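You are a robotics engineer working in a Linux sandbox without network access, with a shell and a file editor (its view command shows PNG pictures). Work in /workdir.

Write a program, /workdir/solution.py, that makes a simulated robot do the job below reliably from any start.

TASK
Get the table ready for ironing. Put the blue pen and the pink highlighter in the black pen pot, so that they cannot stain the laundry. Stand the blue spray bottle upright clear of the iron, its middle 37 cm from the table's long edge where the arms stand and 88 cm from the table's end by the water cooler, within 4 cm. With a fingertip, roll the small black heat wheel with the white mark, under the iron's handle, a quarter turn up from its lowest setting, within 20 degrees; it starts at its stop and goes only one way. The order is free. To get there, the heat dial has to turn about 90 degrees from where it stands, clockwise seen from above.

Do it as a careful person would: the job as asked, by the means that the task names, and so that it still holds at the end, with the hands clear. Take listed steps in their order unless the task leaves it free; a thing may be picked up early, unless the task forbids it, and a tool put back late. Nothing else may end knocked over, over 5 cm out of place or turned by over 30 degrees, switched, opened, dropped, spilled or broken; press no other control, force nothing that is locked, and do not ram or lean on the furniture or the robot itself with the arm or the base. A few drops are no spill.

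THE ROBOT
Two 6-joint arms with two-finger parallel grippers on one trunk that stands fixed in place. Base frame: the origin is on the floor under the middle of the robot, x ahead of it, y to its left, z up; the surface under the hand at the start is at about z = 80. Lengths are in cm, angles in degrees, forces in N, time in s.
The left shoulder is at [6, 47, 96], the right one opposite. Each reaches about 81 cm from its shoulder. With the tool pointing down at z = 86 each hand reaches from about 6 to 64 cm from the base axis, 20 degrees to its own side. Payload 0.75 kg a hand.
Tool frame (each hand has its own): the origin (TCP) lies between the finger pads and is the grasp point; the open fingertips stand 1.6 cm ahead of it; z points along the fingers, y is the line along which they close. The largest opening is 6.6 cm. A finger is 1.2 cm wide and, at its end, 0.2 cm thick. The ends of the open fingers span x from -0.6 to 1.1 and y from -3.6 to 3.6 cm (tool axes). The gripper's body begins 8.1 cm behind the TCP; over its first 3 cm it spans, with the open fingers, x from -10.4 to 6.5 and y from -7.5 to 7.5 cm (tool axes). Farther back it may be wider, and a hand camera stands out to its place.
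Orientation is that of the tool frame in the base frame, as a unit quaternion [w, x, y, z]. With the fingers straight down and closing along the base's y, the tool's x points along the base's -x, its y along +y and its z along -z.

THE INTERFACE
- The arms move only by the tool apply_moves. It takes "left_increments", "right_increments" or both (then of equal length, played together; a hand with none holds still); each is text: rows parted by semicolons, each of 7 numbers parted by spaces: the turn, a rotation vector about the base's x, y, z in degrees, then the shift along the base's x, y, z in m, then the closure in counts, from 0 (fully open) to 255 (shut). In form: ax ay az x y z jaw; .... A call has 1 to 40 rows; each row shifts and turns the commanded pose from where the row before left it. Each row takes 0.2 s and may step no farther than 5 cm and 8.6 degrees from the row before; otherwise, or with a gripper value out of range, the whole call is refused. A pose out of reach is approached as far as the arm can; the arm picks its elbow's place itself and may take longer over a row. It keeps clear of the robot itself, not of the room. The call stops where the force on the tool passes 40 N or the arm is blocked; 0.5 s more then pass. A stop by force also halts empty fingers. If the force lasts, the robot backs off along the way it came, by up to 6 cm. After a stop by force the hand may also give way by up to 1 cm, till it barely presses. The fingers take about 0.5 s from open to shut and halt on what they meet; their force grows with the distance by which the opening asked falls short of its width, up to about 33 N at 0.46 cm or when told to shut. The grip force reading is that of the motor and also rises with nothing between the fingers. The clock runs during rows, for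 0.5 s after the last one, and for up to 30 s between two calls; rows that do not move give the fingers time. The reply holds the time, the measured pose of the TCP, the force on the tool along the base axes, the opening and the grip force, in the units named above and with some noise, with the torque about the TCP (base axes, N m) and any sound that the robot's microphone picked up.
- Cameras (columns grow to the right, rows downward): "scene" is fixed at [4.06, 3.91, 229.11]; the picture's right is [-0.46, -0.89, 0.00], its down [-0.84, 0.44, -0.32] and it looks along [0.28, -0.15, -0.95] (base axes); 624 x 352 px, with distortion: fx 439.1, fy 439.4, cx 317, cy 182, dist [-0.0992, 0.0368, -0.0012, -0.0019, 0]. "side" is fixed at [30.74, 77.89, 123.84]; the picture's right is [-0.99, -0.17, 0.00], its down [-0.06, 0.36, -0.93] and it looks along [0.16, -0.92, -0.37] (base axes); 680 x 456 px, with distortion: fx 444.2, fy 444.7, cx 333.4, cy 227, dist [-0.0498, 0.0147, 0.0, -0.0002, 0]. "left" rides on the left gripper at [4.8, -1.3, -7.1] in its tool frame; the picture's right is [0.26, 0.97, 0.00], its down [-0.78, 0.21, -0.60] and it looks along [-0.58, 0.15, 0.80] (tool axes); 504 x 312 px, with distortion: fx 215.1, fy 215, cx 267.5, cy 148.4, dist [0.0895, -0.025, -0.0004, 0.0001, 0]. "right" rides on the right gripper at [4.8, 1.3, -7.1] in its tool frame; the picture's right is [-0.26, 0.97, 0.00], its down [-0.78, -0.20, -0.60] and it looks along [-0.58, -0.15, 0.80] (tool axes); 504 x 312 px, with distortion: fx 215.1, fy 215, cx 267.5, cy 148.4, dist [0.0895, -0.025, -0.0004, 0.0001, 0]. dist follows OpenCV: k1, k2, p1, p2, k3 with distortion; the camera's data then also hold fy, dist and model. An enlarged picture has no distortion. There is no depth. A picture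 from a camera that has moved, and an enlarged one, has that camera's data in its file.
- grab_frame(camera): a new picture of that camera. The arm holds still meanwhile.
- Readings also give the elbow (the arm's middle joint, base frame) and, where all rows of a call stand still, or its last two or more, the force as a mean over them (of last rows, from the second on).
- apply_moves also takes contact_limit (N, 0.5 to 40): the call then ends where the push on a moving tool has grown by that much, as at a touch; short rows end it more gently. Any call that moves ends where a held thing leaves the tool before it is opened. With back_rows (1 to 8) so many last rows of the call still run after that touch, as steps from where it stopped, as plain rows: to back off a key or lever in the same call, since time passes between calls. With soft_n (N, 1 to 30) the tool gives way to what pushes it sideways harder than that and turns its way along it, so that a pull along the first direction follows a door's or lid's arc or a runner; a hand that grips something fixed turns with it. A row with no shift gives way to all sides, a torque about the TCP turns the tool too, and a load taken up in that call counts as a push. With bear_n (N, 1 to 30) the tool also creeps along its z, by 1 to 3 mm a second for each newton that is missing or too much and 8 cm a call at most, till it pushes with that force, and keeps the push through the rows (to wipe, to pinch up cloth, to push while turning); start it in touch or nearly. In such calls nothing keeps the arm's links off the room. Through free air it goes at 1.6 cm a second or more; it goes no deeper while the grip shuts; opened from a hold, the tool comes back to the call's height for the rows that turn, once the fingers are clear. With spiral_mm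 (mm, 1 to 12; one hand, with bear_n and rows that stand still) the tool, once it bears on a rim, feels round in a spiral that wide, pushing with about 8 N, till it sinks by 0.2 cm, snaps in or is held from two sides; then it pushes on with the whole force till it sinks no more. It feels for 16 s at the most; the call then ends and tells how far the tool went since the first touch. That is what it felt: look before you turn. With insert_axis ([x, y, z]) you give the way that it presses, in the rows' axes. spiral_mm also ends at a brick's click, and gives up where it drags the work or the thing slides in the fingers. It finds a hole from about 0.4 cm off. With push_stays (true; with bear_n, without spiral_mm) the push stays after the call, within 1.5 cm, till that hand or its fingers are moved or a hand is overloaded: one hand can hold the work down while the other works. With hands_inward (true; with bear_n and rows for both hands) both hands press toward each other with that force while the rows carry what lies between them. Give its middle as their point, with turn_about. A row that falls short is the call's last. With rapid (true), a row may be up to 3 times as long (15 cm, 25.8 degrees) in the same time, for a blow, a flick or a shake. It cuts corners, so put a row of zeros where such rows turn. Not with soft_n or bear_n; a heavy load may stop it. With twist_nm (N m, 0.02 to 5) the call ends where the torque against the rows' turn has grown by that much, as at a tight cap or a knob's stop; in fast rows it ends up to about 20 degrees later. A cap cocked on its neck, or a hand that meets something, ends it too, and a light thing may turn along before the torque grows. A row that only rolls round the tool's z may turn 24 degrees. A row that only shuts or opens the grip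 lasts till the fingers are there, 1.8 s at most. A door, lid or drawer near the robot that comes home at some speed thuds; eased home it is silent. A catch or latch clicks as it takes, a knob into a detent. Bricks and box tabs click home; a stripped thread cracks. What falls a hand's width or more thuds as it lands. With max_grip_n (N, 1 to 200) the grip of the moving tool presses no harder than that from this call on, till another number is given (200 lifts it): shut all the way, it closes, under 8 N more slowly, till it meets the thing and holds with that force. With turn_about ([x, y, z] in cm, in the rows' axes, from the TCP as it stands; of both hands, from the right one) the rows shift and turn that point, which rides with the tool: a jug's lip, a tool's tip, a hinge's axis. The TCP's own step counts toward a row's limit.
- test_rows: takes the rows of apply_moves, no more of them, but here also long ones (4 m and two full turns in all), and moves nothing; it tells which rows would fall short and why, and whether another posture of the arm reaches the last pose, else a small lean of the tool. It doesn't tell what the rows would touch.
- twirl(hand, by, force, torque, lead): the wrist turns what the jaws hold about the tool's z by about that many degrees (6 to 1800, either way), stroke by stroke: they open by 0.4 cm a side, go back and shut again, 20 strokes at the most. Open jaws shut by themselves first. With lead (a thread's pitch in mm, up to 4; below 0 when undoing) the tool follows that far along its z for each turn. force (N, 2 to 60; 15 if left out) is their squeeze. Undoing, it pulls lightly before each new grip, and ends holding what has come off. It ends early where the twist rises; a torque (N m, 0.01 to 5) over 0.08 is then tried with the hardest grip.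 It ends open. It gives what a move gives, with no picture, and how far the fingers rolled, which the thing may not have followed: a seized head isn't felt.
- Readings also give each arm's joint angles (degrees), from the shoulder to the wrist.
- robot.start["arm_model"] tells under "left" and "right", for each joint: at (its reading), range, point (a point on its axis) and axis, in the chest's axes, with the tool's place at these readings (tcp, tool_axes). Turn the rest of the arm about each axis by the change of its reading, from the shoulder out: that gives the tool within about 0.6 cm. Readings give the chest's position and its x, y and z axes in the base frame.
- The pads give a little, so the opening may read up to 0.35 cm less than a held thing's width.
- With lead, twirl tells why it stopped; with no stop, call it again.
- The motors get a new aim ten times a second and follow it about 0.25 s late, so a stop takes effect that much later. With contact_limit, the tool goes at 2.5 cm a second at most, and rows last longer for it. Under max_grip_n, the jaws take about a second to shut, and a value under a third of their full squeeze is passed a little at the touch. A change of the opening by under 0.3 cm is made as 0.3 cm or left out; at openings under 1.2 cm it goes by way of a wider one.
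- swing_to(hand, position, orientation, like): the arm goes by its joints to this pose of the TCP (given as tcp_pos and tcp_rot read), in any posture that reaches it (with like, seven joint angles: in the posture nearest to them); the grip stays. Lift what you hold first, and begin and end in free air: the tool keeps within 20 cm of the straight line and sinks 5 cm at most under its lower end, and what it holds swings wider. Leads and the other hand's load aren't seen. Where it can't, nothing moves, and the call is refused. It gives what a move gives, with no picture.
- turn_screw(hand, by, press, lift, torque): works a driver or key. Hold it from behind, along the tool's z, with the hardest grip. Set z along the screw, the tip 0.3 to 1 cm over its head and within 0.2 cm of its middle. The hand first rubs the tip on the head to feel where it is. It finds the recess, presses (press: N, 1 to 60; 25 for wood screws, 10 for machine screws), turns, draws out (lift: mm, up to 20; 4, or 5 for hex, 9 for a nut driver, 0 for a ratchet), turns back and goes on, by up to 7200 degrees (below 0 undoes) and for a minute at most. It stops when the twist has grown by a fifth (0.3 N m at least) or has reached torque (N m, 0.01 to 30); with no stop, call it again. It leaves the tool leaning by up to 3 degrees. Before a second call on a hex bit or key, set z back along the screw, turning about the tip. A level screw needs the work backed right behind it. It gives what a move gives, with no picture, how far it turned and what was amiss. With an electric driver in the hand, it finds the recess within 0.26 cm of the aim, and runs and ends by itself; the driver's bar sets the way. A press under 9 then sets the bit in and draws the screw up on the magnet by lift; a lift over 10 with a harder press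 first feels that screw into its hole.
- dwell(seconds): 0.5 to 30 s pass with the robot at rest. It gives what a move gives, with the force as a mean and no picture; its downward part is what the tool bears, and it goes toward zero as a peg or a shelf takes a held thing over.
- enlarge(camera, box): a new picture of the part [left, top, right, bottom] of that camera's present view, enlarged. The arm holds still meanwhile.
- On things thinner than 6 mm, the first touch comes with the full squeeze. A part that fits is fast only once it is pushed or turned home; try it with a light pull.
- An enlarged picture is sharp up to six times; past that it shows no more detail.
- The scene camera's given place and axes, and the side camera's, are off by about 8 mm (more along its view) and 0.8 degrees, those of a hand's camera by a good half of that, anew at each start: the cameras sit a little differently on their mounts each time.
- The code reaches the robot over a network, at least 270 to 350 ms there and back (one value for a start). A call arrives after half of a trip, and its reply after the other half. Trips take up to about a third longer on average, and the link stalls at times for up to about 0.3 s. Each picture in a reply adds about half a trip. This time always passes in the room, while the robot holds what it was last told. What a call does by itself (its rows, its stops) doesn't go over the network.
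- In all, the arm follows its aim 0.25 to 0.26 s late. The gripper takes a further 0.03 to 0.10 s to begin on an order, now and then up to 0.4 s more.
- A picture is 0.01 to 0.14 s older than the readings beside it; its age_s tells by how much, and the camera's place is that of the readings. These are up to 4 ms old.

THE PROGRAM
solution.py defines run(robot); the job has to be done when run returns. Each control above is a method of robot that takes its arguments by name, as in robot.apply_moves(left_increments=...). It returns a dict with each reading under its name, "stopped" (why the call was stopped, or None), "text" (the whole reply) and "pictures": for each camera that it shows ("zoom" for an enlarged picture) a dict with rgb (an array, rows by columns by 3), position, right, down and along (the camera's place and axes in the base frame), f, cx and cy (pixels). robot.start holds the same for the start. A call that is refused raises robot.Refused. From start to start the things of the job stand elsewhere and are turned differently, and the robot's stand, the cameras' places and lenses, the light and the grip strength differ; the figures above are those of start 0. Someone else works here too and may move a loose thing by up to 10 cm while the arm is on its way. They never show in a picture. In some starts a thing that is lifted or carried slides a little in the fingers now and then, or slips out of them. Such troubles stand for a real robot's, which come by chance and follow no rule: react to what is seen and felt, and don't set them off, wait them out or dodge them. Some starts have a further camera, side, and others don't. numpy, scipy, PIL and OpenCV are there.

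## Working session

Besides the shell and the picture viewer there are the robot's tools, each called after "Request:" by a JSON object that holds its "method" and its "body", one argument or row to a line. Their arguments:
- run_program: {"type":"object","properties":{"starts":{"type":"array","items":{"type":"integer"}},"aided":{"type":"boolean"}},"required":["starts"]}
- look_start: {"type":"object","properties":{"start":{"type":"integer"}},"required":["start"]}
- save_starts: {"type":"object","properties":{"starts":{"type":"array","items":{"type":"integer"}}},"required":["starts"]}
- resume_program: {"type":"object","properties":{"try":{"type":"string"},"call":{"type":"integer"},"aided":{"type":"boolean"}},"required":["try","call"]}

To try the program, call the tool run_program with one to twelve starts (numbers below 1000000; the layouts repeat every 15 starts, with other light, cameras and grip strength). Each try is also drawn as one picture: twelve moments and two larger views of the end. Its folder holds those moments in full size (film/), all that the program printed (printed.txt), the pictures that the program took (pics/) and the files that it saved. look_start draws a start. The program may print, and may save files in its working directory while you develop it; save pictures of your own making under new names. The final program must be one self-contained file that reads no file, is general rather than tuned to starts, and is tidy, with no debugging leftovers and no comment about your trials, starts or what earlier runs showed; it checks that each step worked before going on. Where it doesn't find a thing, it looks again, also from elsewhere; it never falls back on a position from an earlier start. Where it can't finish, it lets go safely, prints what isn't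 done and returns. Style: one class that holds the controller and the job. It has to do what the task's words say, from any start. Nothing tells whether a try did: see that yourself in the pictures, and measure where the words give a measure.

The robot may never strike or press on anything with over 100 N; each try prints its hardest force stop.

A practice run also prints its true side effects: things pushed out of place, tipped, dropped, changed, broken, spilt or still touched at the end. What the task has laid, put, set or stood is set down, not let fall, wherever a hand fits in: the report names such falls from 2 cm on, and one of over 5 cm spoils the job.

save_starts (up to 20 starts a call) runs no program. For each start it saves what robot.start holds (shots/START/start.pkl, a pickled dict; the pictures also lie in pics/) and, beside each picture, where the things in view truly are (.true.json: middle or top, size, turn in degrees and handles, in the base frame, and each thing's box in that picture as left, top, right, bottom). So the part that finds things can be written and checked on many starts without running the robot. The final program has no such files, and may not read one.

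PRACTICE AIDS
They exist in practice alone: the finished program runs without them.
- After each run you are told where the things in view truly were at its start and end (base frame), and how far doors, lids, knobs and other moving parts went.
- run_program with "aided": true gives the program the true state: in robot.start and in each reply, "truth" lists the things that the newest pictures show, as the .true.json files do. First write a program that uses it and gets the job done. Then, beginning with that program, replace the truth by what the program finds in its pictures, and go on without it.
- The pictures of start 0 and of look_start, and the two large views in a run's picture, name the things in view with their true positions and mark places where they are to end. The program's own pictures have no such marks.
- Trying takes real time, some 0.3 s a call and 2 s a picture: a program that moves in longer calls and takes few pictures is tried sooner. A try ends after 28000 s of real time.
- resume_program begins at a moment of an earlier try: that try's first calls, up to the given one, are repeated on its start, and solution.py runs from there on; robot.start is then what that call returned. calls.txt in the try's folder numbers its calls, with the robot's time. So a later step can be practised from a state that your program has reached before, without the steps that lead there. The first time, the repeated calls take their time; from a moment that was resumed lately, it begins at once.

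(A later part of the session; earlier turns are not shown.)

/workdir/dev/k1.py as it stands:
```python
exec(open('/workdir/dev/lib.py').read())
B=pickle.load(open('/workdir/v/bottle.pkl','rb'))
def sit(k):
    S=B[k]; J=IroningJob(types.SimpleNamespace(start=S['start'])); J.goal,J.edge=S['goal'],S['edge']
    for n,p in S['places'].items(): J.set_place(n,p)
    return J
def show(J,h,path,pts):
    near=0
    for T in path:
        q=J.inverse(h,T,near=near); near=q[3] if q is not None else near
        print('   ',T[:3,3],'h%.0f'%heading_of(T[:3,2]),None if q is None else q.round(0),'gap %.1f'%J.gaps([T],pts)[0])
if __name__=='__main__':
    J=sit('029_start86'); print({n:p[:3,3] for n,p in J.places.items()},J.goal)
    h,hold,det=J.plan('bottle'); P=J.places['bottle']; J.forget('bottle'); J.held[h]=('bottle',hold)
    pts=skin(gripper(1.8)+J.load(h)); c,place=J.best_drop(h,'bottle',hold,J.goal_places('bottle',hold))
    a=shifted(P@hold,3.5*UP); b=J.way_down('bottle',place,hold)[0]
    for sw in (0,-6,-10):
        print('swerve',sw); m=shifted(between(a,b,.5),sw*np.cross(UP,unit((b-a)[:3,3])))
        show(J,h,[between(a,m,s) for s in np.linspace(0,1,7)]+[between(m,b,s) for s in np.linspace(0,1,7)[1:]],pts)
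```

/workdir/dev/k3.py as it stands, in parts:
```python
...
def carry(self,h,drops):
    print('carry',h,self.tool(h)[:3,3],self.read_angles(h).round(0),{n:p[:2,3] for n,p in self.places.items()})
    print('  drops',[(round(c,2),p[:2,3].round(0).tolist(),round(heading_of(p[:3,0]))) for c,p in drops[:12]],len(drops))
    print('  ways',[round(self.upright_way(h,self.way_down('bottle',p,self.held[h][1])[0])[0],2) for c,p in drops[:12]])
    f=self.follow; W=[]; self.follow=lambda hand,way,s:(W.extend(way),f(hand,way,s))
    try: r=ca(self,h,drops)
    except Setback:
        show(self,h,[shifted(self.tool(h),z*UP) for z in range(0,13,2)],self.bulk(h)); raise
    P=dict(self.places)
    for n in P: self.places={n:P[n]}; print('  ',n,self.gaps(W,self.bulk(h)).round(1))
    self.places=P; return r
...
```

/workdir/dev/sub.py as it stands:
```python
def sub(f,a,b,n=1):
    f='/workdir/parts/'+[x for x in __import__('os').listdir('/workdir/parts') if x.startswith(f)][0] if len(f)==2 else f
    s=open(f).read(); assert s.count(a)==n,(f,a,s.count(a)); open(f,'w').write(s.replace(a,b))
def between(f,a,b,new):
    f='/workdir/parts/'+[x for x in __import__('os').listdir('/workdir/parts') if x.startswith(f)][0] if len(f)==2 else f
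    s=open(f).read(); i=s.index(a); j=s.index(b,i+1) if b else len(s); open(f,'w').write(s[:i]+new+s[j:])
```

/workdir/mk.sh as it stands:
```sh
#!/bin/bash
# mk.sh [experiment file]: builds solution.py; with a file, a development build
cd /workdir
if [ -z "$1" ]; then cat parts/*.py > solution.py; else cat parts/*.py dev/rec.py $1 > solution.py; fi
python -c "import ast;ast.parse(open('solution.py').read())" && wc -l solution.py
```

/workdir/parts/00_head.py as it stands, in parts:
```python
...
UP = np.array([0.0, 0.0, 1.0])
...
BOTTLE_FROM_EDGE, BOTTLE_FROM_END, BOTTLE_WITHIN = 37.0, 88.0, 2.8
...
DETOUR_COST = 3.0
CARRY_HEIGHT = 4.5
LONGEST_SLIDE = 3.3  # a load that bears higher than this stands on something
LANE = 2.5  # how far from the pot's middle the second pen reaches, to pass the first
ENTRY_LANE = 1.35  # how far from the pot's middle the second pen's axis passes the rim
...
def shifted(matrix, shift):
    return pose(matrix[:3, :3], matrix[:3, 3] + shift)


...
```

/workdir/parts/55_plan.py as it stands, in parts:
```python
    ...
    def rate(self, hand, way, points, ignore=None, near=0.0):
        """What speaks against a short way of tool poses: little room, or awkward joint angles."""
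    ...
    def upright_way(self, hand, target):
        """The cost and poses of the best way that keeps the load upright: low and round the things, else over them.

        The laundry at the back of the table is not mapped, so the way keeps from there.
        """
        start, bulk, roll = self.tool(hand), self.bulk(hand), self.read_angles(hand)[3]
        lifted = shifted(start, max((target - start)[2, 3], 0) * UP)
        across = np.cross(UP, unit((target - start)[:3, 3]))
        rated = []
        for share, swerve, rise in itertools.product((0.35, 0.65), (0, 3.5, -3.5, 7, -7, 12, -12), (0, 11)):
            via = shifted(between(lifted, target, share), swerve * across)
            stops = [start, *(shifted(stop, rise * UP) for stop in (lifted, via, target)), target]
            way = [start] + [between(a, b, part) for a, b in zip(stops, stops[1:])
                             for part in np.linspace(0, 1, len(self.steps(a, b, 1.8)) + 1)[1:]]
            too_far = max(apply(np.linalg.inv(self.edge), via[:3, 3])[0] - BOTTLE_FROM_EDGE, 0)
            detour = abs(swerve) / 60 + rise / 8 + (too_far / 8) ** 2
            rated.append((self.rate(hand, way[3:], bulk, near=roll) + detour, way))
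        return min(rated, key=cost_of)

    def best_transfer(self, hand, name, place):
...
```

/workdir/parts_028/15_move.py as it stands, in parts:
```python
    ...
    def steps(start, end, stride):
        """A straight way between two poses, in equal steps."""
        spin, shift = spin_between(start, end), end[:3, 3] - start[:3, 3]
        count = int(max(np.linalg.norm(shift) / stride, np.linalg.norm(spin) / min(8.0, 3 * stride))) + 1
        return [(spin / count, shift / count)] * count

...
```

```bash
cd /workdir && export OMP_NUM_THREADS=1 OPENBLAS_NUM_THREADS=1 && python - <<'E'
exec(open('/workdir/dev/sub.py').read())
between('55','''        for share, swerve, rise in itertools.product((0.35, 0.65)''','''        return min(rated, key=cost_of)
''','''        for shares, swerve, rise in itertools.product(VIA_SHARES, (0, 4, -4, 8, -8, 13, -13), (0, 11)):
            vias = [shifted(between(lifted, target, share), swerve * across + rise * UP) for share in shares]
            stops = [start, lifted, *vias, target]
            way = [start] + [between(a, b, part) for a, b in zip(stops, stops[1:])
                             for part in np.linspace(0, 1, len(self.steps(a, b, 1.8)) + 1)[1:]]
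            too_far = max(0, *((np.linalg.inv(self.edge) @ via)[0, 3] - BOTTLE_FROM_EDGE for via in vias))
            detour = len(way) / 50 + rise / 10 + (too_far / 8) ** 2
            rated.append((self.rate(hand, way[3:], bulk, near=roll) + detour, way))
''')
sub('00','''CARRY_HEIGHT = 4.5
''','''CARRY_HEIGHT = 4.5
VIA_SHARES = [(0, 1), (0.2, 0.45), (0.3, 0.7), (0.55, 0.8)]  # the stretches over which a way may swerve or rise
''')
sub('60','drops[:12]','drops[:8]')
E
./mk.sh; timeout 570 python dev/k2.py | cut -c1-330
```

```text
1347 solution.py
Counter({'ok': 48}) legs Counter({1: 40, 2: 8})
bend [16.27 24.73 30.43 34.69 39.5  50.22 51.49]
fold [31.1  38.9  48.05 50.11 52.92 64.03 71.64]
gap [1.53 2.93 3.85 4.42 5.61 6.   6.  ]
out [-9.86 -9.63 -0.32 -0.13  0.56  1.75  2.1 ]
z [101.17 101.34 101.56 101.69 101.96 102.21 102.47]
spin [ 47.25  51.71  68.69  86.96  95.99 120.33 156.29]
t [ 5.26  5.79  7.12  7.88 11.31 20.95 22.45]
```

```bash
cd /workdir && export OMP_NUM_THREADS=1 OPENBLAS_NUM_THREADS=1 && timeout 570 python dev/k2.py move | cut -c1-330
```

```text
Counter({'ok': 48}) legs Counter({1: 40, 2: 8})
bend [19.68 25.35 30.1  35.28 40.32 57.64 75.42]
fold [33.04 41.46 47.76 50.37 52.85 70.06 74.99]
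gap [0.73 1.38 3.87 4.63 5.88 6.   6.  ]
out [-9.63 -9.43 -0.48 -0.22  0.06  2.    5.47]
z [101.29 101.4  101.54 101.76 101.92 102.24 102.57]
spin [  9.09  43.46  73.68  86.44  96.95 121.62 143.55]
t [ 5.62  6.57  7.37  7.88  9.24 20.13 21.27]
025_start45 ok [{'h': 'l', 'bend': 21.4, 'fold': 47.8, 'gap': 4.4, 'out': 5.5, 'z': 101.7, 'spin': 82.4, 't': 8.3}]
027_start72 ok [{'h': 'l', 'bend': 36.8, 'fold': 50.6, 'gap': 1.4, 'out': -0.3, 'z': 101.4, 'spin': 61.8, 't': 8.0}]
027_start75 ok [{'h': 'l', 'bend': 40.2, 'fold': 46.8, 'gap': 1.4, 'out': 2.3, 'z': 102.3, 'spin': 82.1, 't': 8.8}]
029_start80 ok [{'h': 'r', 'bend': 32.3, 'fold': 52.5, 'gap': 1.1, 'out': -8.9, 'z': 101.3, 'spin': 80.7, 't': 6.5}, {'h': 'l', 'bend': 38.9, 'fold': 64.0, 'gap': 4.8, 'out': -0.5, 'z': 101.3, 'spin': 76.4, 't': 14.7}]
029_start82 ok [{'h': 'r', 'bend': 75.4, 'fold': 55.8, 'gap': 3.5, 'out': -9.4, 'z': 102.6, 'spin': 86.9, 't': 7.6}, {'h': 'l', 'bend': 25.8, 'fold': 40.1, 'gap': 0.7, 'out': 0.1, 'z': 102.0, 'spin': 16.6, 't': 16.3}]
```

```bash
cd /workdir && head -2 dev/full.py && ./mk.sh dev/full.py
```

```text
for n in ('put_away','take','set_down','travel','lower','recover','observe','turn_wheel','carry','stroke','confirm'): trace(n)
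for n in ('calibrate','find','find_in_pot','plan','bring','find_mark','disturbed'): trace(n,True)
1423 solution.py
```

Request:
{"method": "run_program", "body": {
  "starts": [7011,86,88,76,95,96,97,99,101,103,91,90],
  "aided": true
}}

```text
start 7011: the program ran to its end; ended at 452 s after 236 calls; force stops 0; side effects: none; picture: runs/030_start7011/film.png
truly, at the start (base frame, cm): heat dial middle [74.0, -21.0, 86.3], turned to 0.0 degrees (shut 0.0, open 210.0); pen middle [42.1, 24.8, 80.5], turned -168.0 degrees; pen pot middle [42.8, 14.1, 84.9], turned 65.0 degrees; highlighter middle [41.6, -9.4, 80.8], turned 13.0 degrees; blue spray bottle middle [56.0, -5.0, 86.9], turned -90.0 degrees; packing table top [89.0, 17.0, 80.0], turned -90.0 degrees; strip of tape middle [41.5, -79.8, 80.0], turned -90.0 degrees; strip of tape middle [47.5, -79.8, 80.0], turned -90.0 degrees; trigger middle [56.0, -1.5, 94.3], turned to -0.0 degrees (shut 0.0, open 20.0); spray head middle [56.0, -3.9, 89.5], turned -90.0 degrees; strip of tape middle [53.5, -79.8, 80.0], turned -90.0 degrees
truly, at the end (base frame, cm): heat dial middle [74.0, -21.0, 86.3], turned to 84.7 degrees (shut 0.0, open 210.0); pen middle [42.1, 13.0, 86.5], turned -61.0 degrees; pen pot middle [42.8, 14.0, 84.9], turned 64.0 degrees; highlighter middle [43.3, 14.3, 86.0], turned -117.0 degrees; blue spray bottle middle [66.2, 26.9, 86.9], turned -38.0 degrees; packing table top [89.0, 17.0, 80.0], turned -90.0 degrees; strip of tape middle [41.5, -79.8, 80.0], turned -90.0 degrees; strip of tape middle [47.5, -79.8, 80.0], turned -90.0 degrees
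truly, parts that move: heat dial turns from 0 (shut) to 210 (open) degrees: 0 at the start, 0 to 84.7 on the way, 84.7 at the end; trigger turns from 0 (shut) to 20 (open) degrees: -0 at the start, -0 to -0 on the way, -0 at the end
Setback: the bottle slipped out of the fingers
The table is ready for ironing.

start 86: the program ran to its end; ended at 415 s after 199 calls; force stops 0; side effects: none; picture: runs/030_start86/film.png
truly, at the start (base frame, cm): heat dial middle [69.0, -26.0, 86.3], turned to 0.0 degrees (shut 0.0, open 210.0); pen middle [44.6, 19.0, 80.5], turned -6.0 degrees; pen pot middle [48.6, 9.2, 84.9], turned 148.0 degrees; highlighter middle [34.0, -20.4, 80.8], turned 111.0 degrees; blue spray bottle middle [51.0, -10.0, 86.9], turned -90.0 degrees; packing table top [84.0, 12.0, 80.0], turned -90.0 degrees; trigger middle [51.0, -6.5, 94.3], turned to -0.0 degrees (shut 0.0, open 20.0); spray head middle [51.0, -8.9, 89.5], turned -90.0 degrees; strip of tape middle [36.5, -84.8, 80.0], turned -90.0 degrees; strip of tape middle [42.5, -84.8, 80.0], turned -90.0 degrees; strip of tape middle [48.5, -84.8, 80.0], turned -90.0 degrees
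truly, at the end (base frame, cm): heat dial middle [69.0, -26.0, 86.3], turned to 85.5 degrees (shut 0.0, open 210.0); pen middle [49.3, 9.5, 86.3], turned -110.0 degrees; pen pot middle [48.3, 9.3, 84.9], turned 151.0 degrees; highlighter middle [48.3, 11.2, 86.5], turned 102.0 degrees; blue spray bottle middle [61.1, 21.2, 86.9], turned -52.0 degrees; packing table top [84.0, 12.0, 80.0], turned -90.0 degrees; strip of tape middle [36.5, -84.8, 80.0], turned -90.0 degrees; strip of tape middle [42.5, -84.8, 80.0], turned -90.0 degrees; strip of tape middle [48.5, -84.8, 80.0], turned -90.0 degrees
truly, parts that move: heat dial turns from 0 (shut) to 210 (open) degrees: 0 at the start, 0 to 85.5 on the way, 85.5 at the end; trigger turns from 0 (shut) to 20 (open) degrees: -0 at the start, -0 to -0 on the way, -0 at the end
The table is ready for ironing.

start 88: the program ran to its end; ended at 444 s after 240 calls; force stops 0; side effects: none; picture: runs/030_start88/film.png
truly, at the start (base frame, cm): heat dial middle [74.0, -21.0, 86.3], turned to 0.0 degrees (shut 0.0, open 210.0); pen middle [49.8, 29.6, 80.5], turned 44.0 degrees; pen pot middle [45.0, 10.2, 84.9], turned -14.0 degrees; highlighter middle [46.6, -14.7, 80.8], turned -153.0 degrees; blue spray bottle middle [56.0, -5.0, 86.9], turned -90.0 degrees; packing table top [89.0, 17.0, 80.0], turned -90.0 degrees; trigger middle [56.0, -1.5, 94.3], turned to -0.0 degrees (shut 0.0, open 20.0); spray head middle [56.0, -3.9, 89.5], turned -90.0 degrees; strip of tape middle [41.5, -79.8, 80.0], turned -90.0 degrees; strip of tape middle [47.5, -79.8, 80.0], turned -90.0 degrees; strip of tape middle [53.5, -79.8, 80.0], turned -90.0 degrees
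truly, at the end (base frame, cm): heat dial middle [74.0, -21.0, 86.3], turned to 91.8 degrees (shut 0.0, open 210.0); pen middle [45.2, 9.7, 86.2], turned 149.0 degrees; pen pot middle [44.8, 10.1, 84.9], turned -18.0 degrees; highlighter middle [45.5, 11.6, 86.4], turned 74.0 degrees; blue spray bottle middle [65.6, 26.5, 86.9], turned -51.0 degrees; packing table top [89.0, 17.0, 80.0], turned -90.0 degrees; strip of tape middle [41.5, -79.8, 80.0], turned -90.0 degrees; strip of tape middle [47.5, -79.8, 80.0], turned -90.0 degrees
truly, parts that move: heat dial turns from 0 (shut) to 210 (open) degrees: 0 at the start, 0 to 91.8 on the way, 91.8 at the end; trigger turns from 0 (shut) to 20 (open) degrees: -0 at the start, -0 to -0 on the way, -0 at the end
The table is ready for ironing.

start 76: the program ran to its end; ended at 580 s after 284 calls; force stops 5, the hardest at 40 N; side effects: none; picture: runs/030_start76/film.png
truly, at the start (base frame, cm): heat dial middle [69.0, -31.0, 86.3], turned to 0.0 degrees (shut 0.0, open 210.0); pen middle [38.6, 15.6, 80.5], turned -73.0 degrees; pen pot middle [46.0, -3.5, 84.9], turned 37.0 degrees; highlighter middle [33.5, -22.8, 80.8], turned 52.0 degrees; blue spray bottle middle [51.0, -15.0, 86.9], turned -90.0 degrees; packing table top [84.0, 7.0, 80.0], turned -90.0 degrees; spray head middle [51.0, -13.9, 89.5], turned -90.0 degrees; trigger middle [51.0, -11.5, 94.3], turned to -0.0 degrees (shut 0.0, open 20.0)
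truly, at the end (base frame, cm): heat dial middle [69.0, -31.0, 86.3], turned to 89.0 degrees (shut 0.0, open 210.0); pen middle [46.1, -4.7, 86.4], turned 25.0 degrees; pen pot middle [46.0, -3.5, 84.9], turned 37.0 degrees; highlighter middle [45.8, -2.8, 86.1], turned -85.0 degrees; blue spray bottle middle [61.0, 17.0, 86.9], turned -24.0 degrees; packing table top [84.0, 7.0, 80.0], turned -90.0 degrees; strip of tape middle [36.5, -89.8, 80.0], turned -90.0 degrees
truly, parts that move: heat dial turns from 0 (shut) to 210 (open) degrees: 0 at the start, 0 to 89 on the way, 89 at the end; trigger turns from 0 (shut) to 20 (open) degrees: -0 at the start, -0 to -0 on the way, -0 at the end
Setback: no place is found for the bottle
Setback: no place is found for the bottle
Setback: something has been moved
The table is ready for ironing.

start 95: the program ran to its end; ended at 516 s after 264 calls; force stops 0; side effects: none; picture: runs/030_start95/film.png
truly, at the start (base frame, cm): heat dial middle [74.0, -26.0, 86.3], turned to 0.0 degrees (shut 0.0, open 210.0); pen middle [37.7, 16.8, 80.5], turned 21.0 degrees; pen pot middle [48.1, 4.1, 84.9], turned -78.0 degrees; highlighter middle [40.7, -25.3, 80.8], turned 51.0 degrees; blue spray bottle middle [56.0, -10.0, 86.9], turned -90.0 degrees; packing table top [89.0, 12.0, 80.0], turned -90.0 degrees; strip of tape middle [41.5, -84.8, 80.0], turned -90.0 degrees; trigger middle [56.0, -6.5, 94.3], turned to -0.0 degrees (shut 0.0, open 20.0); strip of tape middle [47.5, -84.8, 80.0], turned -90.0 degrees; spray head middle [56.0, -8.9, 89.5], turned -90.0 degrees; strip of tape middle [53.5, -84.8, 80.0], turned -90.0 degrees
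truly, at the end (base frame, cm): heat dial middle [74.0, -26.0, 86.3], turned to 84.2 degrees (shut 0.0, open 210.0); pen middle [48.1, 3.4, 86.2], turned 132.0 degrees; pen pot middle [48.0, 4.1, 84.9], turned -79.0 degrees; highlighter middle [49.0, 4.8, 86.3], turned 58.0 degrees; blue spray bottle middle [65.2, 22.0, 86.9], turned -23.0 degrees; packing table top [89.0, 12.0, 80.0], turned -90.0 degrees; strip of tape middle [41.5, -84.8, 80.0], turned -90.0 degrees; strip of tape middle [47.5, -84.8, 80.0], turned -90.0 degrees
truly, parts that move: heat dial turns from 0 (shut) to 210 (open) degrees: 0 at the start, 0 to 84.2 on the way, 84.2 at the end; trigger turns from 0 (shut) to 20 (open) degrees: -0 at the start, -0 to -0 on the way, -0 at the end
The table is ready for ironing.

start 96: the program ran to its end; ended at 442 s after 216 calls; force stops 0; side effects: none; picture: runs/030_start96/film.png
truly, at the start (base frame, cm): heat dial middle [74.0, -21.0, 86.3], turned to 0.0 degrees (shut 0.0, open 210.0); pen middle [42.1, 24.8, 80.5], turned -168.0 degrees; pen pot middle [42.8, 14.1, 84.9], turned 65.0 degrees; highlighter middle [41.6, -9.4, 80.8], turned 13.0 degrees; blue spray bottle middle [56.0, -5.0, 86.9], turned -90.0 degrees; packing table top [89.0, 17.0, 80.0], turned -90.0 degrees; strip of tape middle [41.5, -79.8, 80.0], turned -90.0 degrees; strip of tape middle [47.5, -79.8, 80.0], turned -90.0 degrees; trigger middle [56.0, -1.5, 94.3], turned to -0.0 degrees (shut 0.0, open 20.0); strip of tape middle [53.5, -79.8, 80.0], turned -90.0 degrees; spray head middle [56.0, -3.9, 89.5], turned -90.0 degrees
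truly, at the end (base frame, cm): heat dial middle [74.0, -21.0, 86.3], turned to 86.1 degrees (shut 0.0, open 210.0); pen middle [43.3, 13.7, 86.3], turned -27.0 degrees; pen pot middle [42.9, 13.9, 84.9], turned 63.0 degrees; highlighter middle [43.9, 15.2, 86.4], turned -123.0 degrees; blue spray bottle middle [65.5, 26.9, 86.9], turned -39.0 degrees; packing table top [89.0, 17.0, 80.0], turned -90.0 degrees; strip of tape middle [41.5, -79.8, 80.0], turned -90.0 degrees; strip of tape middle [47.5, -79.8, 80.0], turned -90.0 degrees
truly, parts that move: heat dial turns from 0 (shut) to 210 (open) degrees: 0 at the start, 0 to 86.1 on the way, 86.1 at the end; trigger turns from 0 (shut) to 20 (open) degrees: -0 at the start, -0 to -0 on the way, -0 at the end
The table is ready for ironing.

start 97: the program ran to its end; ended at 513 s after 252 calls; force stops 0; side effects: none; picture: runs/030_start97/film.png
truly, at the start (base frame, cm): heat dial middle [69.0, -31.0, 86.3], turned to 0.0 degrees (shut 0.0, open 210.0); pen middle [37.8, 14.4, 80.5], turned -5.0 degrees; pen pot middle [44.2, -3.4, 84.9], turned -83.0 degrees; highlighter middle [53.3, -31.8, 80.8], turned 97.0 degrees; blue spray bottle middle [51.0, -15.0, 86.9], turned -90.0 degrees; packing table top [84.0, 7.0, 80.0], turned -90.0 degrees; trigger middle [51.0, -11.5, 94.3], turned to -0.0 degrees (shut 0.0, open 20.0); spray head middle [51.0, -13.9, 89.5], turned -90.0 degrees
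truly, at the end (base frame, cm): heat dial middle [69.0, -31.0, 86.3], turned to 82.3 degrees (shut 0.0, open 210.0); pen middle [43.9, -4.0, 86.3], turned 107.0 degrees; pen pot middle [44.1, -3.4, 84.9], turned -83.0 degrees; highlighter middle [45.5, -2.5, 86.4], turned 21.0 degrees; blue spray bottle middle [60.8, 16.7, 86.9], turned -60.0 degrees; packing table top [84.0, 7.0, 80.0], turned -90.0 degrees; strip of tape middle [36.5, -89.8, 80.0], turned -90.0 degrees
truly, parts that move: heat dial turns from 0 (shut) to 210 (open) degrees: 0 at the start, 0 to 82.3 on the way, 82.3 at the end; trigger turns from 0 (shut) to 20 (open) degrees: -0 at the start, -0 to -0 on the way, -0 at the end
The table is ready for ironing.

start 99: the program ran to its end; ended at 426 s after 237 calls; force stops 0; side effects: none; picture: runs/030_start99/film.png
truly, at the start (base frame, cm): heat dial middle [74.0, -21.0, 86.3], turned to 0.0 degrees (shut 0.0, open 210.0); pen middle [47.2, 36.9, 80.5], turned 42.0 degrees; pen pot middle [46.6, 2.4, 84.9], turned 5.0 degrees; highlighter middle [41.7, -26.9, 80.8], turned -30.0 degrees; blue spray bottle middle [56.0, -5.0, 86.9], turned -90.0 degrees; packing table top [89.0, 17.0, 80.0], turned -90.0 degrees; trigger middle [56.0, -1.5, 94.3], turned to -0.0 degrees (shut 0.0, open 20.0); spray head middle [56.0, -3.9, 89.5], turned -90.0 degrees; strip of tape middle [41.5, -79.8, 80.0], turned -90.0 degrees; strip of tape middle [47.5, -79.8, 80.0], turned -90.0 degrees; strip of tape middle [53.5, -79.8, 80.0], turned -90.0 degrees
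truly, at the end (base frame, cm): heat dial middle [74.0, -21.0, 86.3], turned to 84.5 degrees (shut 0.0, open 210.0); pen middle [46.5, 1.4, 86.3], turned -51.0 degrees; pen pot middle [46.6, 2.4, 84.9], turned 5.0 degrees; highlighter middle [47.9, 3.3, 86.4], turned 31.0 degrees; blue spray bottle middle [65.6, 26.9, 86.9], turned -48.0 degrees; packing table top [89.0, 17.0, 80.0], turned -90.0 degrees; strip of tape middle [41.5, -79.8, 80.0], turned -90.0 degrees; strip of tape middle [47.5, -79.8, 80.0], turned -90.0 degrees
truly, parts that move: heat dial turns from 0 (shut) to 210 (open) degrees: 0 at the start, 0 to 84.5 on the way, 84.5 at the end; trigger turns from 0 (shut) to 20 (open) degrees: -0 at the start, -0 to -0 on the way, -0 at the end
The table is ready for ironing.

start 101: the program ran to its end; ended at 448 s after 223 calls; force stops 0; side effects: none; picture: runs/030_start101/film.png
truly, at the start (base frame, cm): heat dial middle [69.0, -26.0, 86.3], turned to 0.0 degrees (shut 0.0, open 210.0); pen middle [44.6, 19.0, 80.5], turned -6.0 degrees; pen pot middle [48.6, 9.2, 84.9], turned 148.0 degrees; highlighter middle [34.0, -20.4, 80.8], turned 111.0 degrees; blue spray bottle middle [51.0, -10.0, 86.9], turned -90.0 degrees; packing table top [84.0, 12.0, 80.0], turned -90.0 degrees; trigger middle [51.0, -6.5, 94.3], turned to -0.0 degrees (shut 0.0, open 20.0); strip of tape middle [36.5, -84.8, 80.0], turned -90.0 degrees; spray head middle [51.0, -8.9, 89.5], turned -90.0 degrees; strip of tape middle [42.5, -84.8, 80.0], turned -90.0 degrees; strip of tape middle [48.5, -84.8, 80.0], turned -90.0 degrees
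truly, at the end (base frame, cm): heat dial middle [69.0, -26.0, 86.3], turned to 82.0 degrees (shut 0.0, open 210.0); pen middle [48.9, 8.7, 86.3], turned 124.0 degrees; pen pot middle [48.6, 9.0, 84.9], turned 147.0 degrees; highlighter middle [50.5, 8.9, 86.5], turned -9.0 degrees; blue spray bottle middle [61.4, 22.0, 86.9], turned -48.0 degrees; packing table top [84.0, 12.0, 80.0], turned -90.0 degrees; strip of tape middle [36.5, -84.8, 80.0], turned -90.0 degrees; strip of tape middle [42.5, -84.8, 80.0], turned -90.0 degrees; strip of tape middle [48.5, -84.8, 80.0], turned -90.0 degrees
truly, parts that move: heat dial turns from 0 (shut) to 210 (open) degrees: 0 at the start, 0 to 82 on the way, 82 at the end; trigger turns from 0 (shut) to 20 (open) degrees: -0 at the start, -0 to -0 on the way, -0 at the end
The table is ready for ironing.

start 103: the program ran to its end; ended at 419 s after 205 calls; force stops 0; side effects: none; picture: runs/030_start103/film.png
truly, at the start (base frame, cm): heat dial middle [74.0, -21.0, 86.3], turned to 0.0 degrees (shut 0.0, open 210.0); pen middle [49.8, 29.6, 80.5], turned 44.0 degrees; pen pot middle [45.0, 10.2, 84.9], turned -14.0 degrees; highlighter middle [46.6, -14.7, 80.8], turned -153.0 degrees; blue spray bottle middle [56.0, -5.0, 86.9], turned -90.0 degrees; packing table top [89.0, 17.0, 80.0], turned -90.0 degrees; strip of tape middle [41.5, -79.8, 80.0], turned -90.0 degrees; strip of tape middle [47.5, -79.8, 80.0], turned -90.0 degrees; trigger middle [56.0, -1.5, 94.3], turned to -0.0 degrees (shut 0.0, open 20.0); strip of tape middle [53.5, -79.8, 80.0], turned -90.0 degrees; spray head middle [56.0, -3.9, 89.5], turned -90.0 degrees
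truly, at the end (base frame, cm): heat dial middle [74.0, -21.0, 86.3], turned to 89.4 degrees (shut 0.0, open 210.0); pen middle [44.4, 9.1, 86.3], turned 116.0 degrees; pen pot middle [45.1, 10.1, 84.9], turned -16.0 degrees; highlighter middle [45.7, 10.0, 86.0], turned 54.0 degrees; blue spray bottle middle [65.6, 26.5, 86.9], turned -39.0 degrees; packing table top [89.0, 17.0, 80.0], turned -90.0 degrees; strip of tape middle [41.5, -79.8, 80.0], turned -90.0 degrees; strip of tape middle [47.5, -79.8, 80.0], turned -90.0 degrees
truly, parts that move: heat dial turns from 0 (shut) to 210 (open) degrees: 0 at the start, 0 to 89.4 on the way, 89.4 at the end; trigger turns from 0 (shut) to 20 (open) degrees: -0 at the start, -0 to -0 on the way, -0 at the end
The table is ready for ironing.

start 91: the program ran to its end; ended at 548 s after 294 calls; force stops 0; side effects: none; picture: runs/030_start91/film.png
truly, at the start (base frame, cm): heat dial middle [69.0, -31.0, 86.3], turned to 0.0 degrees (shut 0.0, open 210.0); pen middle [38.6, 15.6, 80.5], turned -73.0 degrees; pen pot middle [46.0, -3.5, 84.9], turned 37.0 degrees; highlighter middle [33.5, -22.8, 80.8], turned 52.0 degrees; blue spray bottle middle [51.0, -15.0, 86.9], turned -90.0 degrees; packing table top [84.0, 7.0, 80.0], turned -90.0 degrees; strip of tape middle [36.5, -89.8, 80.0], turned -90.0 degrees; trigger middle [51.0, -11.5, 94.3], turned to -0.0 degrees (shut 0.0, open 20.0); spray head middle [51.0, -13.9, 89.5], turned -90.0 degrees; strip of tape middle [42.5, -89.8, 80.0], turned -90.0 degrees; strip of tape middle [48.5, -89.8, 80.0], turned -90.0 degrees
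truly, at the end (base frame, cm): heat dial middle [69.0, -31.0, 86.3], turned to 82.9 degrees (shut 0.0, open 210.0); pen middle [46.2, -4.1, 86.3], turned 152.0 degrees; pen pot middle [46.0, -3.5, 84.9], turned 37.0 degrees; highlighter middle [46.7, -2.0, 86.4], turned 71.0 degrees; blue spray bottle middle [60.4, 17.3, 86.9], turned -36.0 degrees; packing table top [84.0, 7.0, 80.0], turned -90.0 degrees; strip of tape middle [36.5, -89.8, 80.0], turned -90.0 degrees
truly, parts that move: heat dial turns from 0 (shut) to 210 (open) degrees: 0 at the start, 0 to 82.9 on the way, 82.9 at the end; trigger turns from 0 (shut) to 20 (open) degrees: -0 at the start, -0 to -0 on the way, -0 at the end
Setback: the highlighter is no longer where it was seen
The table is ready for ironing.

start 90: the program ran to its end; ended at 507 s after 269 calls; force stops 0; side effects: none; picture: runs/030_start90/film.png
truly, at the start (base frame, cm): heat dial middle [69.0, -21.0, 86.3], turned to 0.0 degrees (shut 0.0, open 210.0); pen middle [40.1, 27.9, 80.5], turned -149.0 degrees; pen pot middle [44.5, 16.5, 84.9], turned 171.0 degrees; highlighter middle [44.7, -4.3, 80.8], turned 91.0 degrees; blue spray bottle middle [51.0, -5.0, 86.9], turned -90.0 degrees; packing table top [84.0, 17.0, 80.0], turned -90.0 degrees; strip of tape middle [36.5, -79.8, 80.0], turned -90.0 degrees; trigger middle [51.0, -1.5, 94.3], turned to -0.0 degrees (shut 0.0, open 20.0); strip of tape middle [42.5, -79.8, 80.0], turned -90.0 degrees; spray head middle [51.0, -3.9, 89.5], turned -90.0 degrees; strip of tape middle [48.5, -79.8, 80.0], turned -90.0 degrees; creased handkerchief middle [65.8, -61.3, 80.1], its own corners [[51.8, -48.6, 80.1], [52.7, -73.4, 80.2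], [78.2, -73.1, 80.1], [77.3, -48.2, 80.1]], 100% lying open
truly, at the end (base frame, cm): heat dial middle [69.0, -21.0, 86.3], turned to 88.6 degrees (shut 0.0, open 210.0); pen middle [45.2, 17.6, 86.4], turned 170.0 degrees; pen pot middle [44.5, 16.5, 84.9], turned 171.0 degrees; highlighter middle [45.9, 16.0, 86.3], turned 177.0 degrees; blue spray bottle middle [60.0, 25.9, 86.9], turned -49.0 degrees; packing table top [84.0, 17.0, 80.0], turned -90.0 degrees; strip of tape middle [36.5, -79.8, 80.0], turned -90.0 degrees; strip of tape middle [42.5, -79.8, 80.0], turned -90.0 degrees; strip of tape middle [48.5, -79.8, 80.0], turned -90.0 degrees
truly, parts that move: heat dial turns from 0 (shut) to 210 (open) degrees: 0 at the start, 0 to 88.6 on the way, 88.6 at the end; trigger turns from 0 (shut) to 20 (open) degrees: -0 at the start, -0 to -0 on the way, -0 at the end
The table is ready for ironing.
```

```bash
cd /workdir; ls; ls parts dev runs | head -150; cat dev/ar.sh
```

```text
dev
final_028.py
mk.sh
parts
parts_021
parts_023
parts_026
parts_028
pics
runs
shots
solution.py
start0
summ.py
v
dev:
an.py
an2.py
an3.py
an4.py
ar.sh
b1.py
b2.py
base0.py
c1.py
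c10.py
c2.py
c3.py
c4.py
c5.py
c6.py
c7.py
c8.py
c9.py
caltest.py
d1.py
d10.py
d11.py
d12.py
d2.py
d3.py
d4.py
d5.py
d6.py
d7.py
d8.py
d9.py
e1.py
e2.py
e3.py
e4.py
e5.py
e6.py
f1.py
f2.py
fitarm.py
full.py
g1.py
g2.py
g3.py
g4.py
g5.py
g6.py
k0.py
k1.py
k2.py
k3.py
lib.py
mos.py
mv.py
noise.py
p1.py
p2.py
p3.py
p4.py
rec.py
recal.py
show.sh
sub.py
t1.py
t10.py
t2.py
t3.py
t4.py
t5.py
t6.py
t7.py
t8.py
t9.py
tips.py
truepose.py
v1.py
v2.py
v3.py
v4.py
z1.py

parts:
00_head.py
10_kin.py
15_move.py
20_pics.py
30_cal.py
35_survey.py
40_find.py
45_table.py
50_watch.py
55_plan.py
60_carry.py
65_wheel.py
70_main.py
99_run.py

runs:
002_start7
003_start13
003_start3
003_start4
004_start1
006_start2
007_start0
007_start1
007_start10
007_start11
007_start12
007_start14
007_start3
007_start5
007_start6
007_start7
007_start8
007_start9
008_start2
008_start3
009_start3
010_start3
011_start3
012_start2
012_start5
013_start2
013_start5
014_start2
015_start5
016_start5
017_start2
017_start5
018_start5
019_start0
019_start1
019_start2
019_start3
020_start0
020_start1
020_start2
020_start3
021_start10
021_start11
021_start12
021_start13
021_start14
021_start4
021_start5
021_start6
021_start7
021_start8
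#!/bin/bash
# ar.sh run start firstcall lastcall
grep -v "grab_frame\|enlarge\|^= find " /workdir/runs/$1_start$2/dbg.txt | sed 's/  */ /g; s/\[ /[/g; s/ \]/]/g; s/p-90.0 r-*180//; s/ F \[/ F[/; s/ tool \[[^]]*\]//' | cut -c1-170 | awk -v a=$3 -v b=$4 '/^ #[0-9]+/{n=substr($1,2)+0} n>=a && n<=b'
```

```bash
cd /workdir; dev/ar.sh 030 76 54 100
```

```text
 #58 t130 l rows34 <47.85 -6.55 98.88 h-73 p15.2 r-0> F[-15 15 3] w 6.61 0 q [44 37 76 102 28 -112] 
> confirm left bottle 
= disturbed [50.9 -14.9 80.] bottle -> False 1.6s
 #61 t134 l rows3 <49.43 -10.39 98.12 h-73 p15.2 r-0> F[-14 16 3] w 6.61 0 q [46 46 62 91 26 -100] 
> confirm left bottle 
= disturbed [50.9 -14.9 80.] bottle -> False 1.6s
 #64 t138 l rows3 <51.09 -14.58 97.01 h-72 p15.1 r0> F[-18 19 5] w 6.61 0 q [48 58 40 72 25 -78] 
 #65 t141 l rows7 <50.92 -14.75 96.97 h-73 p14.8 r0> F[-7 9 6] w 1.82 33 q [48 58 40 72 25 -79] 
 * moved bottle [51. -15. 86.9 -90. 0. 0.] -> [51.5 -15.3 87. -75. 2. 0.]
 #66 t142 l rows5 <51.07 -14.89 100.41 h-73 p16.0 r0> F[-20 18 -1] w 1.82 33 q [48 58 33 57 28 -62] 
 ~ in hand bottle [51.5 -15.4 90.4] off [0.5 -0.55 0.07] yaw -75.0 tilt 1.0 exp 1
> set_down left False 
> carry left [[0.20, <60.18 17.14 80.00 h-12 >], [0.20, <60.18 17.14 80.00 h-48 p-90.0 r-180>], [0.22, <60.18 17.14 80.00 h-0 p-90.0 r180>], [0.22, <60.18 17.14 80.00 h-3
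 #67 t149 l rows22 <51.82 -13.35 97.43 h-71 p18.8 r-1> F[-22 19 1] w 1.82 33 q [47 56 40 60 26 -66] STOP nd): the force on the tool passed its limit at 40 
 ~ in hand bottle [52.1 -13.4 87.5] off [0.62 -0.52 0.13] yaw -73.0 tilt 2.0 exp 4
= disturbed [60.18 17.14 80.] None -> False 1.3s
> carry left [[0.20, <60.18 17.14 80.00 h-12 >], [0.20, <60.18 17.14 80.00 h-48 p-90.0 r-180>], [0.22, <60.18 17.14 80.00 h-0 p-90.0 r180>], [0.22, <60.18 17.14 80.00 h-3
 #70 t159 l rows23 <57.57 -7.53 97.56 h-67 p20.5 r-1> F[-24 18 0] w 1.8 32 q [40 55 42 59 29 -65] STOP and): the force on the tool passed its limit at 40 
 ~ in hand bottle [57.6 -7.4 87.6] off [0.64 -0.53 0.08] yaw -68.0 tilt 4.0 exp 6
= disturbed [60.18 17.14 80.] None -> False 1.4s
> carry left [[0.20, <60.18 17.14 80.00 h-12 >], [0.20, <60.18 17.14 80.00 h-48 p-90.0 r-180>], [0.22, <60.18 17.14 80.00 h-0 p-90.0 r180>], [0.22, <60.18 17.14 80.00 h-3
 #73 t168 l rows18 <57.61 -6.31 97.72 h-66 p22.7 r-2> F[-25 18 -2] w 1.8 33 q [40 53 44 56 30 -62] STOP nd): the force on the tool passed its limit at 40 
 ~ in hand bottle [57.4 -5.9 87.8] off [0.69 -0.54 0.07] yaw -67.0 tilt 6.0 exp 8
= disturbed [60.18 17.14 80.] None -> False 1.4s
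> carry left [[0.20, <60.18 17.14 80.00 h-12 >], [0.20, <60.18 17.14 80.00 h-48 p-90.0 r-180>], [0.22, <60.18 17.14 80.00 h-0 p-90.0 r180>], [0.22, <60.18 17.14 80.00 h-3
 #76 t178 l rows17 <57.82 -4.89 97.65 h-66 p24.5 r-3> F[-24 18 -2] w 1.8 34 q [39 51 48 54 31 -60] STOP nd): the force on the tool passed its limit at 40 
 ~ in hand bottle [57.3 -4.2 87.8] off [0.63 -0.49 0.08] yaw -66.0 tilt 8.0 exp 10
= disturbed [60.18 17.14 80.] None -> False 1.7s
!! Setback: no place is found for the bottle
> recover 
> set_down left True 
> carry left [[0.11, <46.19 19.80 80.00 h-34 >], [0.12, <50.17 15.78 80.00 h-35 p-90.0 r-180>], [0.14, <50.15 11.78 80.00 h-39 p-90.0 r180>], [0.16, <34.10 -0.15 80.00 h-
 #79 t187 l rows24 <57.09 -4.20 98.87 h-65 p27.2 r-4> F[-22 17 -3] w 1.78 33 q [39 47 50 47 31 -52] STOP nd): the force on the tool passed its limit at 40 
 ~ in hand bottle [56.3 -3.2 89.] off [0.68 -0.53 -0.03] yaw -65.0 tilt 10.0 exp 13
= disturbed [50.17 15.78 80.] None -> False 1.6s
> carry left [[0.11, <46.19 19.80 80.00 h-34 >], [0.12, <50.17 15.78 80.00 h-35 p-90.0 r-180>], [0.14, <50.15 11.78 80.00 h-39 p-90.0 r180>], [0.16, <34.10 -0.15 80.00 h-
 #82 t198 l rows22 <48.91 10.88 109.72 h-40 p19.1 r1> F[13 -13 0] w 1.78 33 q [40 5 102 -15 1 13] 
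 ~ in hand bottle [49.1 10.9 99.7] off [0.6 -0.46 0.03] yaw -42.0 tilt 1.0 exp 4
= disturbed [50.17 15.78 80.] None -> False 1.6s
> carry left [[0.11, <46.19 19.80 80.00 h-34 >], [0.12, <50.17 15.78 80.00 h-35 p-90.0 r-180>], [0.14, <50.15 11.78 80.00 h-39 p-90.0 r180>], [0.16, <34.10 -0.15 80.00 h-
 #85 t208 l rows6 <48.87 11.04 109.75 h-40 p19.1 r1> F[9 -9 -1] w 1.78 33 q [40 5 103 -16 1 14] 
 ~ in hand bottle [49.1 11. 99.7] off [0.63 -0.51 0.] yaw -41.0 tilt 1.0 exp 4
= disturbed [50.17 15.78 80.] None -> False 1.4s
> carry left [[0.11, <46.19 19.80 80.00 h-34 >], [0.12, <50.17 15.78 80.00 h-35 p-90.0 r-180>], [0.14, <50.15 11.78 80.00 h-39 p-90.0 r180>], [0.16, <34.10 -0.15 80.00 h-
 #88 t218 l rows6 <48.90 11.30 109.65 h-40 p18.6 r1> F[11 -11 1] w 1.78 33 q [40 4 104 -15 0 14] 
 ~ in hand bottle [49.2 11.2 99.6] off [0.66 -0.48 0.] yaw -41.0 tilt 1.0 exp 4
= disturbed [50.17 15.78 80.] None -> False 1.4s
!! Setback: no place is found for the bottle
> lower left <48.90 11.30 84.65 h-40 p18.6 r1> 
 #91 t225 l rows20 <48.58 11.64 105.13 h-40 p17.0 r1> F[2 -2 6] w 1.78 33 q [40 7 111 -2 -11 0] 
 ~ in hand bottle [49.2 11.5 95.2] off [0.78 -0.33 0.14] yaw -41.0 tilt 1.0 exp 2
 #92 t230 l rows20 <49.14 11.30 98.79 h-40 p17.0 r1> F[2 -1 7] w 1.78 33 q [40 15 114 0 -22 -1] 
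 ~ in hand bottle [49.8 11.2 88.9] off [0.81 -0.3 0.18] yaw -41.0 tilt 1.0 exp 2
 #93 t234 l rows20 <49.14 11.29 96.78 h-39 p15.4 r1> F[3 0 11] w 1.78 33 q [40 18 115 0 -28 -2] 
 ~ in hand bottle [49.8 11.2 87.] off [0.59 -0.13 0.29] yaw -40.0 tilt 1.0 exp 1
 #94 t239 l rows20 <49.12 11.29 96.77 h-39 p15.3 r1> F[1 0 11] w 1.78 34 q [40 18 116 0 -28 -2] 
 ~ in hand bottle [49.8 11.2 87.] off [0.58 -0.11 0.3] yaw -40.0 tilt 1.0 exp 1
 #95 t242 l rows7 <49.12 11.30 96.80 h-39 p15.1 r1> F[1 1 0] w 3.28 0 q [40 18 116 0 -28 -2] 
 #96 t245 l rows8 <48.96 11.37 100.19 h-40 p19.0 r1> F[0 1 -10] w 3.28 0 q [40 12 112 1 -16 -2] 
 #97 t247 l rows4 <49.24 11.16 103.66 h-39 p15.6 r1> F[1 1 -10] w 3.28 0 q [40 10 111 3 -16 -4] 
> observe 
> travel left <28.13 62.47 112.00 h35 p90.0 r0> 
 #98 t252 l rows20 <28.50 62.53 113.86 h28 p88.3 r-6> F[1 -1 -10] w 3.28 0 q [-34 -16 92 0 102 -1] 
> put_away bottle 
= plan bottle -> [left, <0.30 0.00 17.10 h180 p45.0 r0>, False] 1.0s
> take left bottle <0.30 0.00 17.10 h180 p45.0 r0> 
> travel left <44.62 15.24 103.46 h-39 p45.0 r-0> 
```

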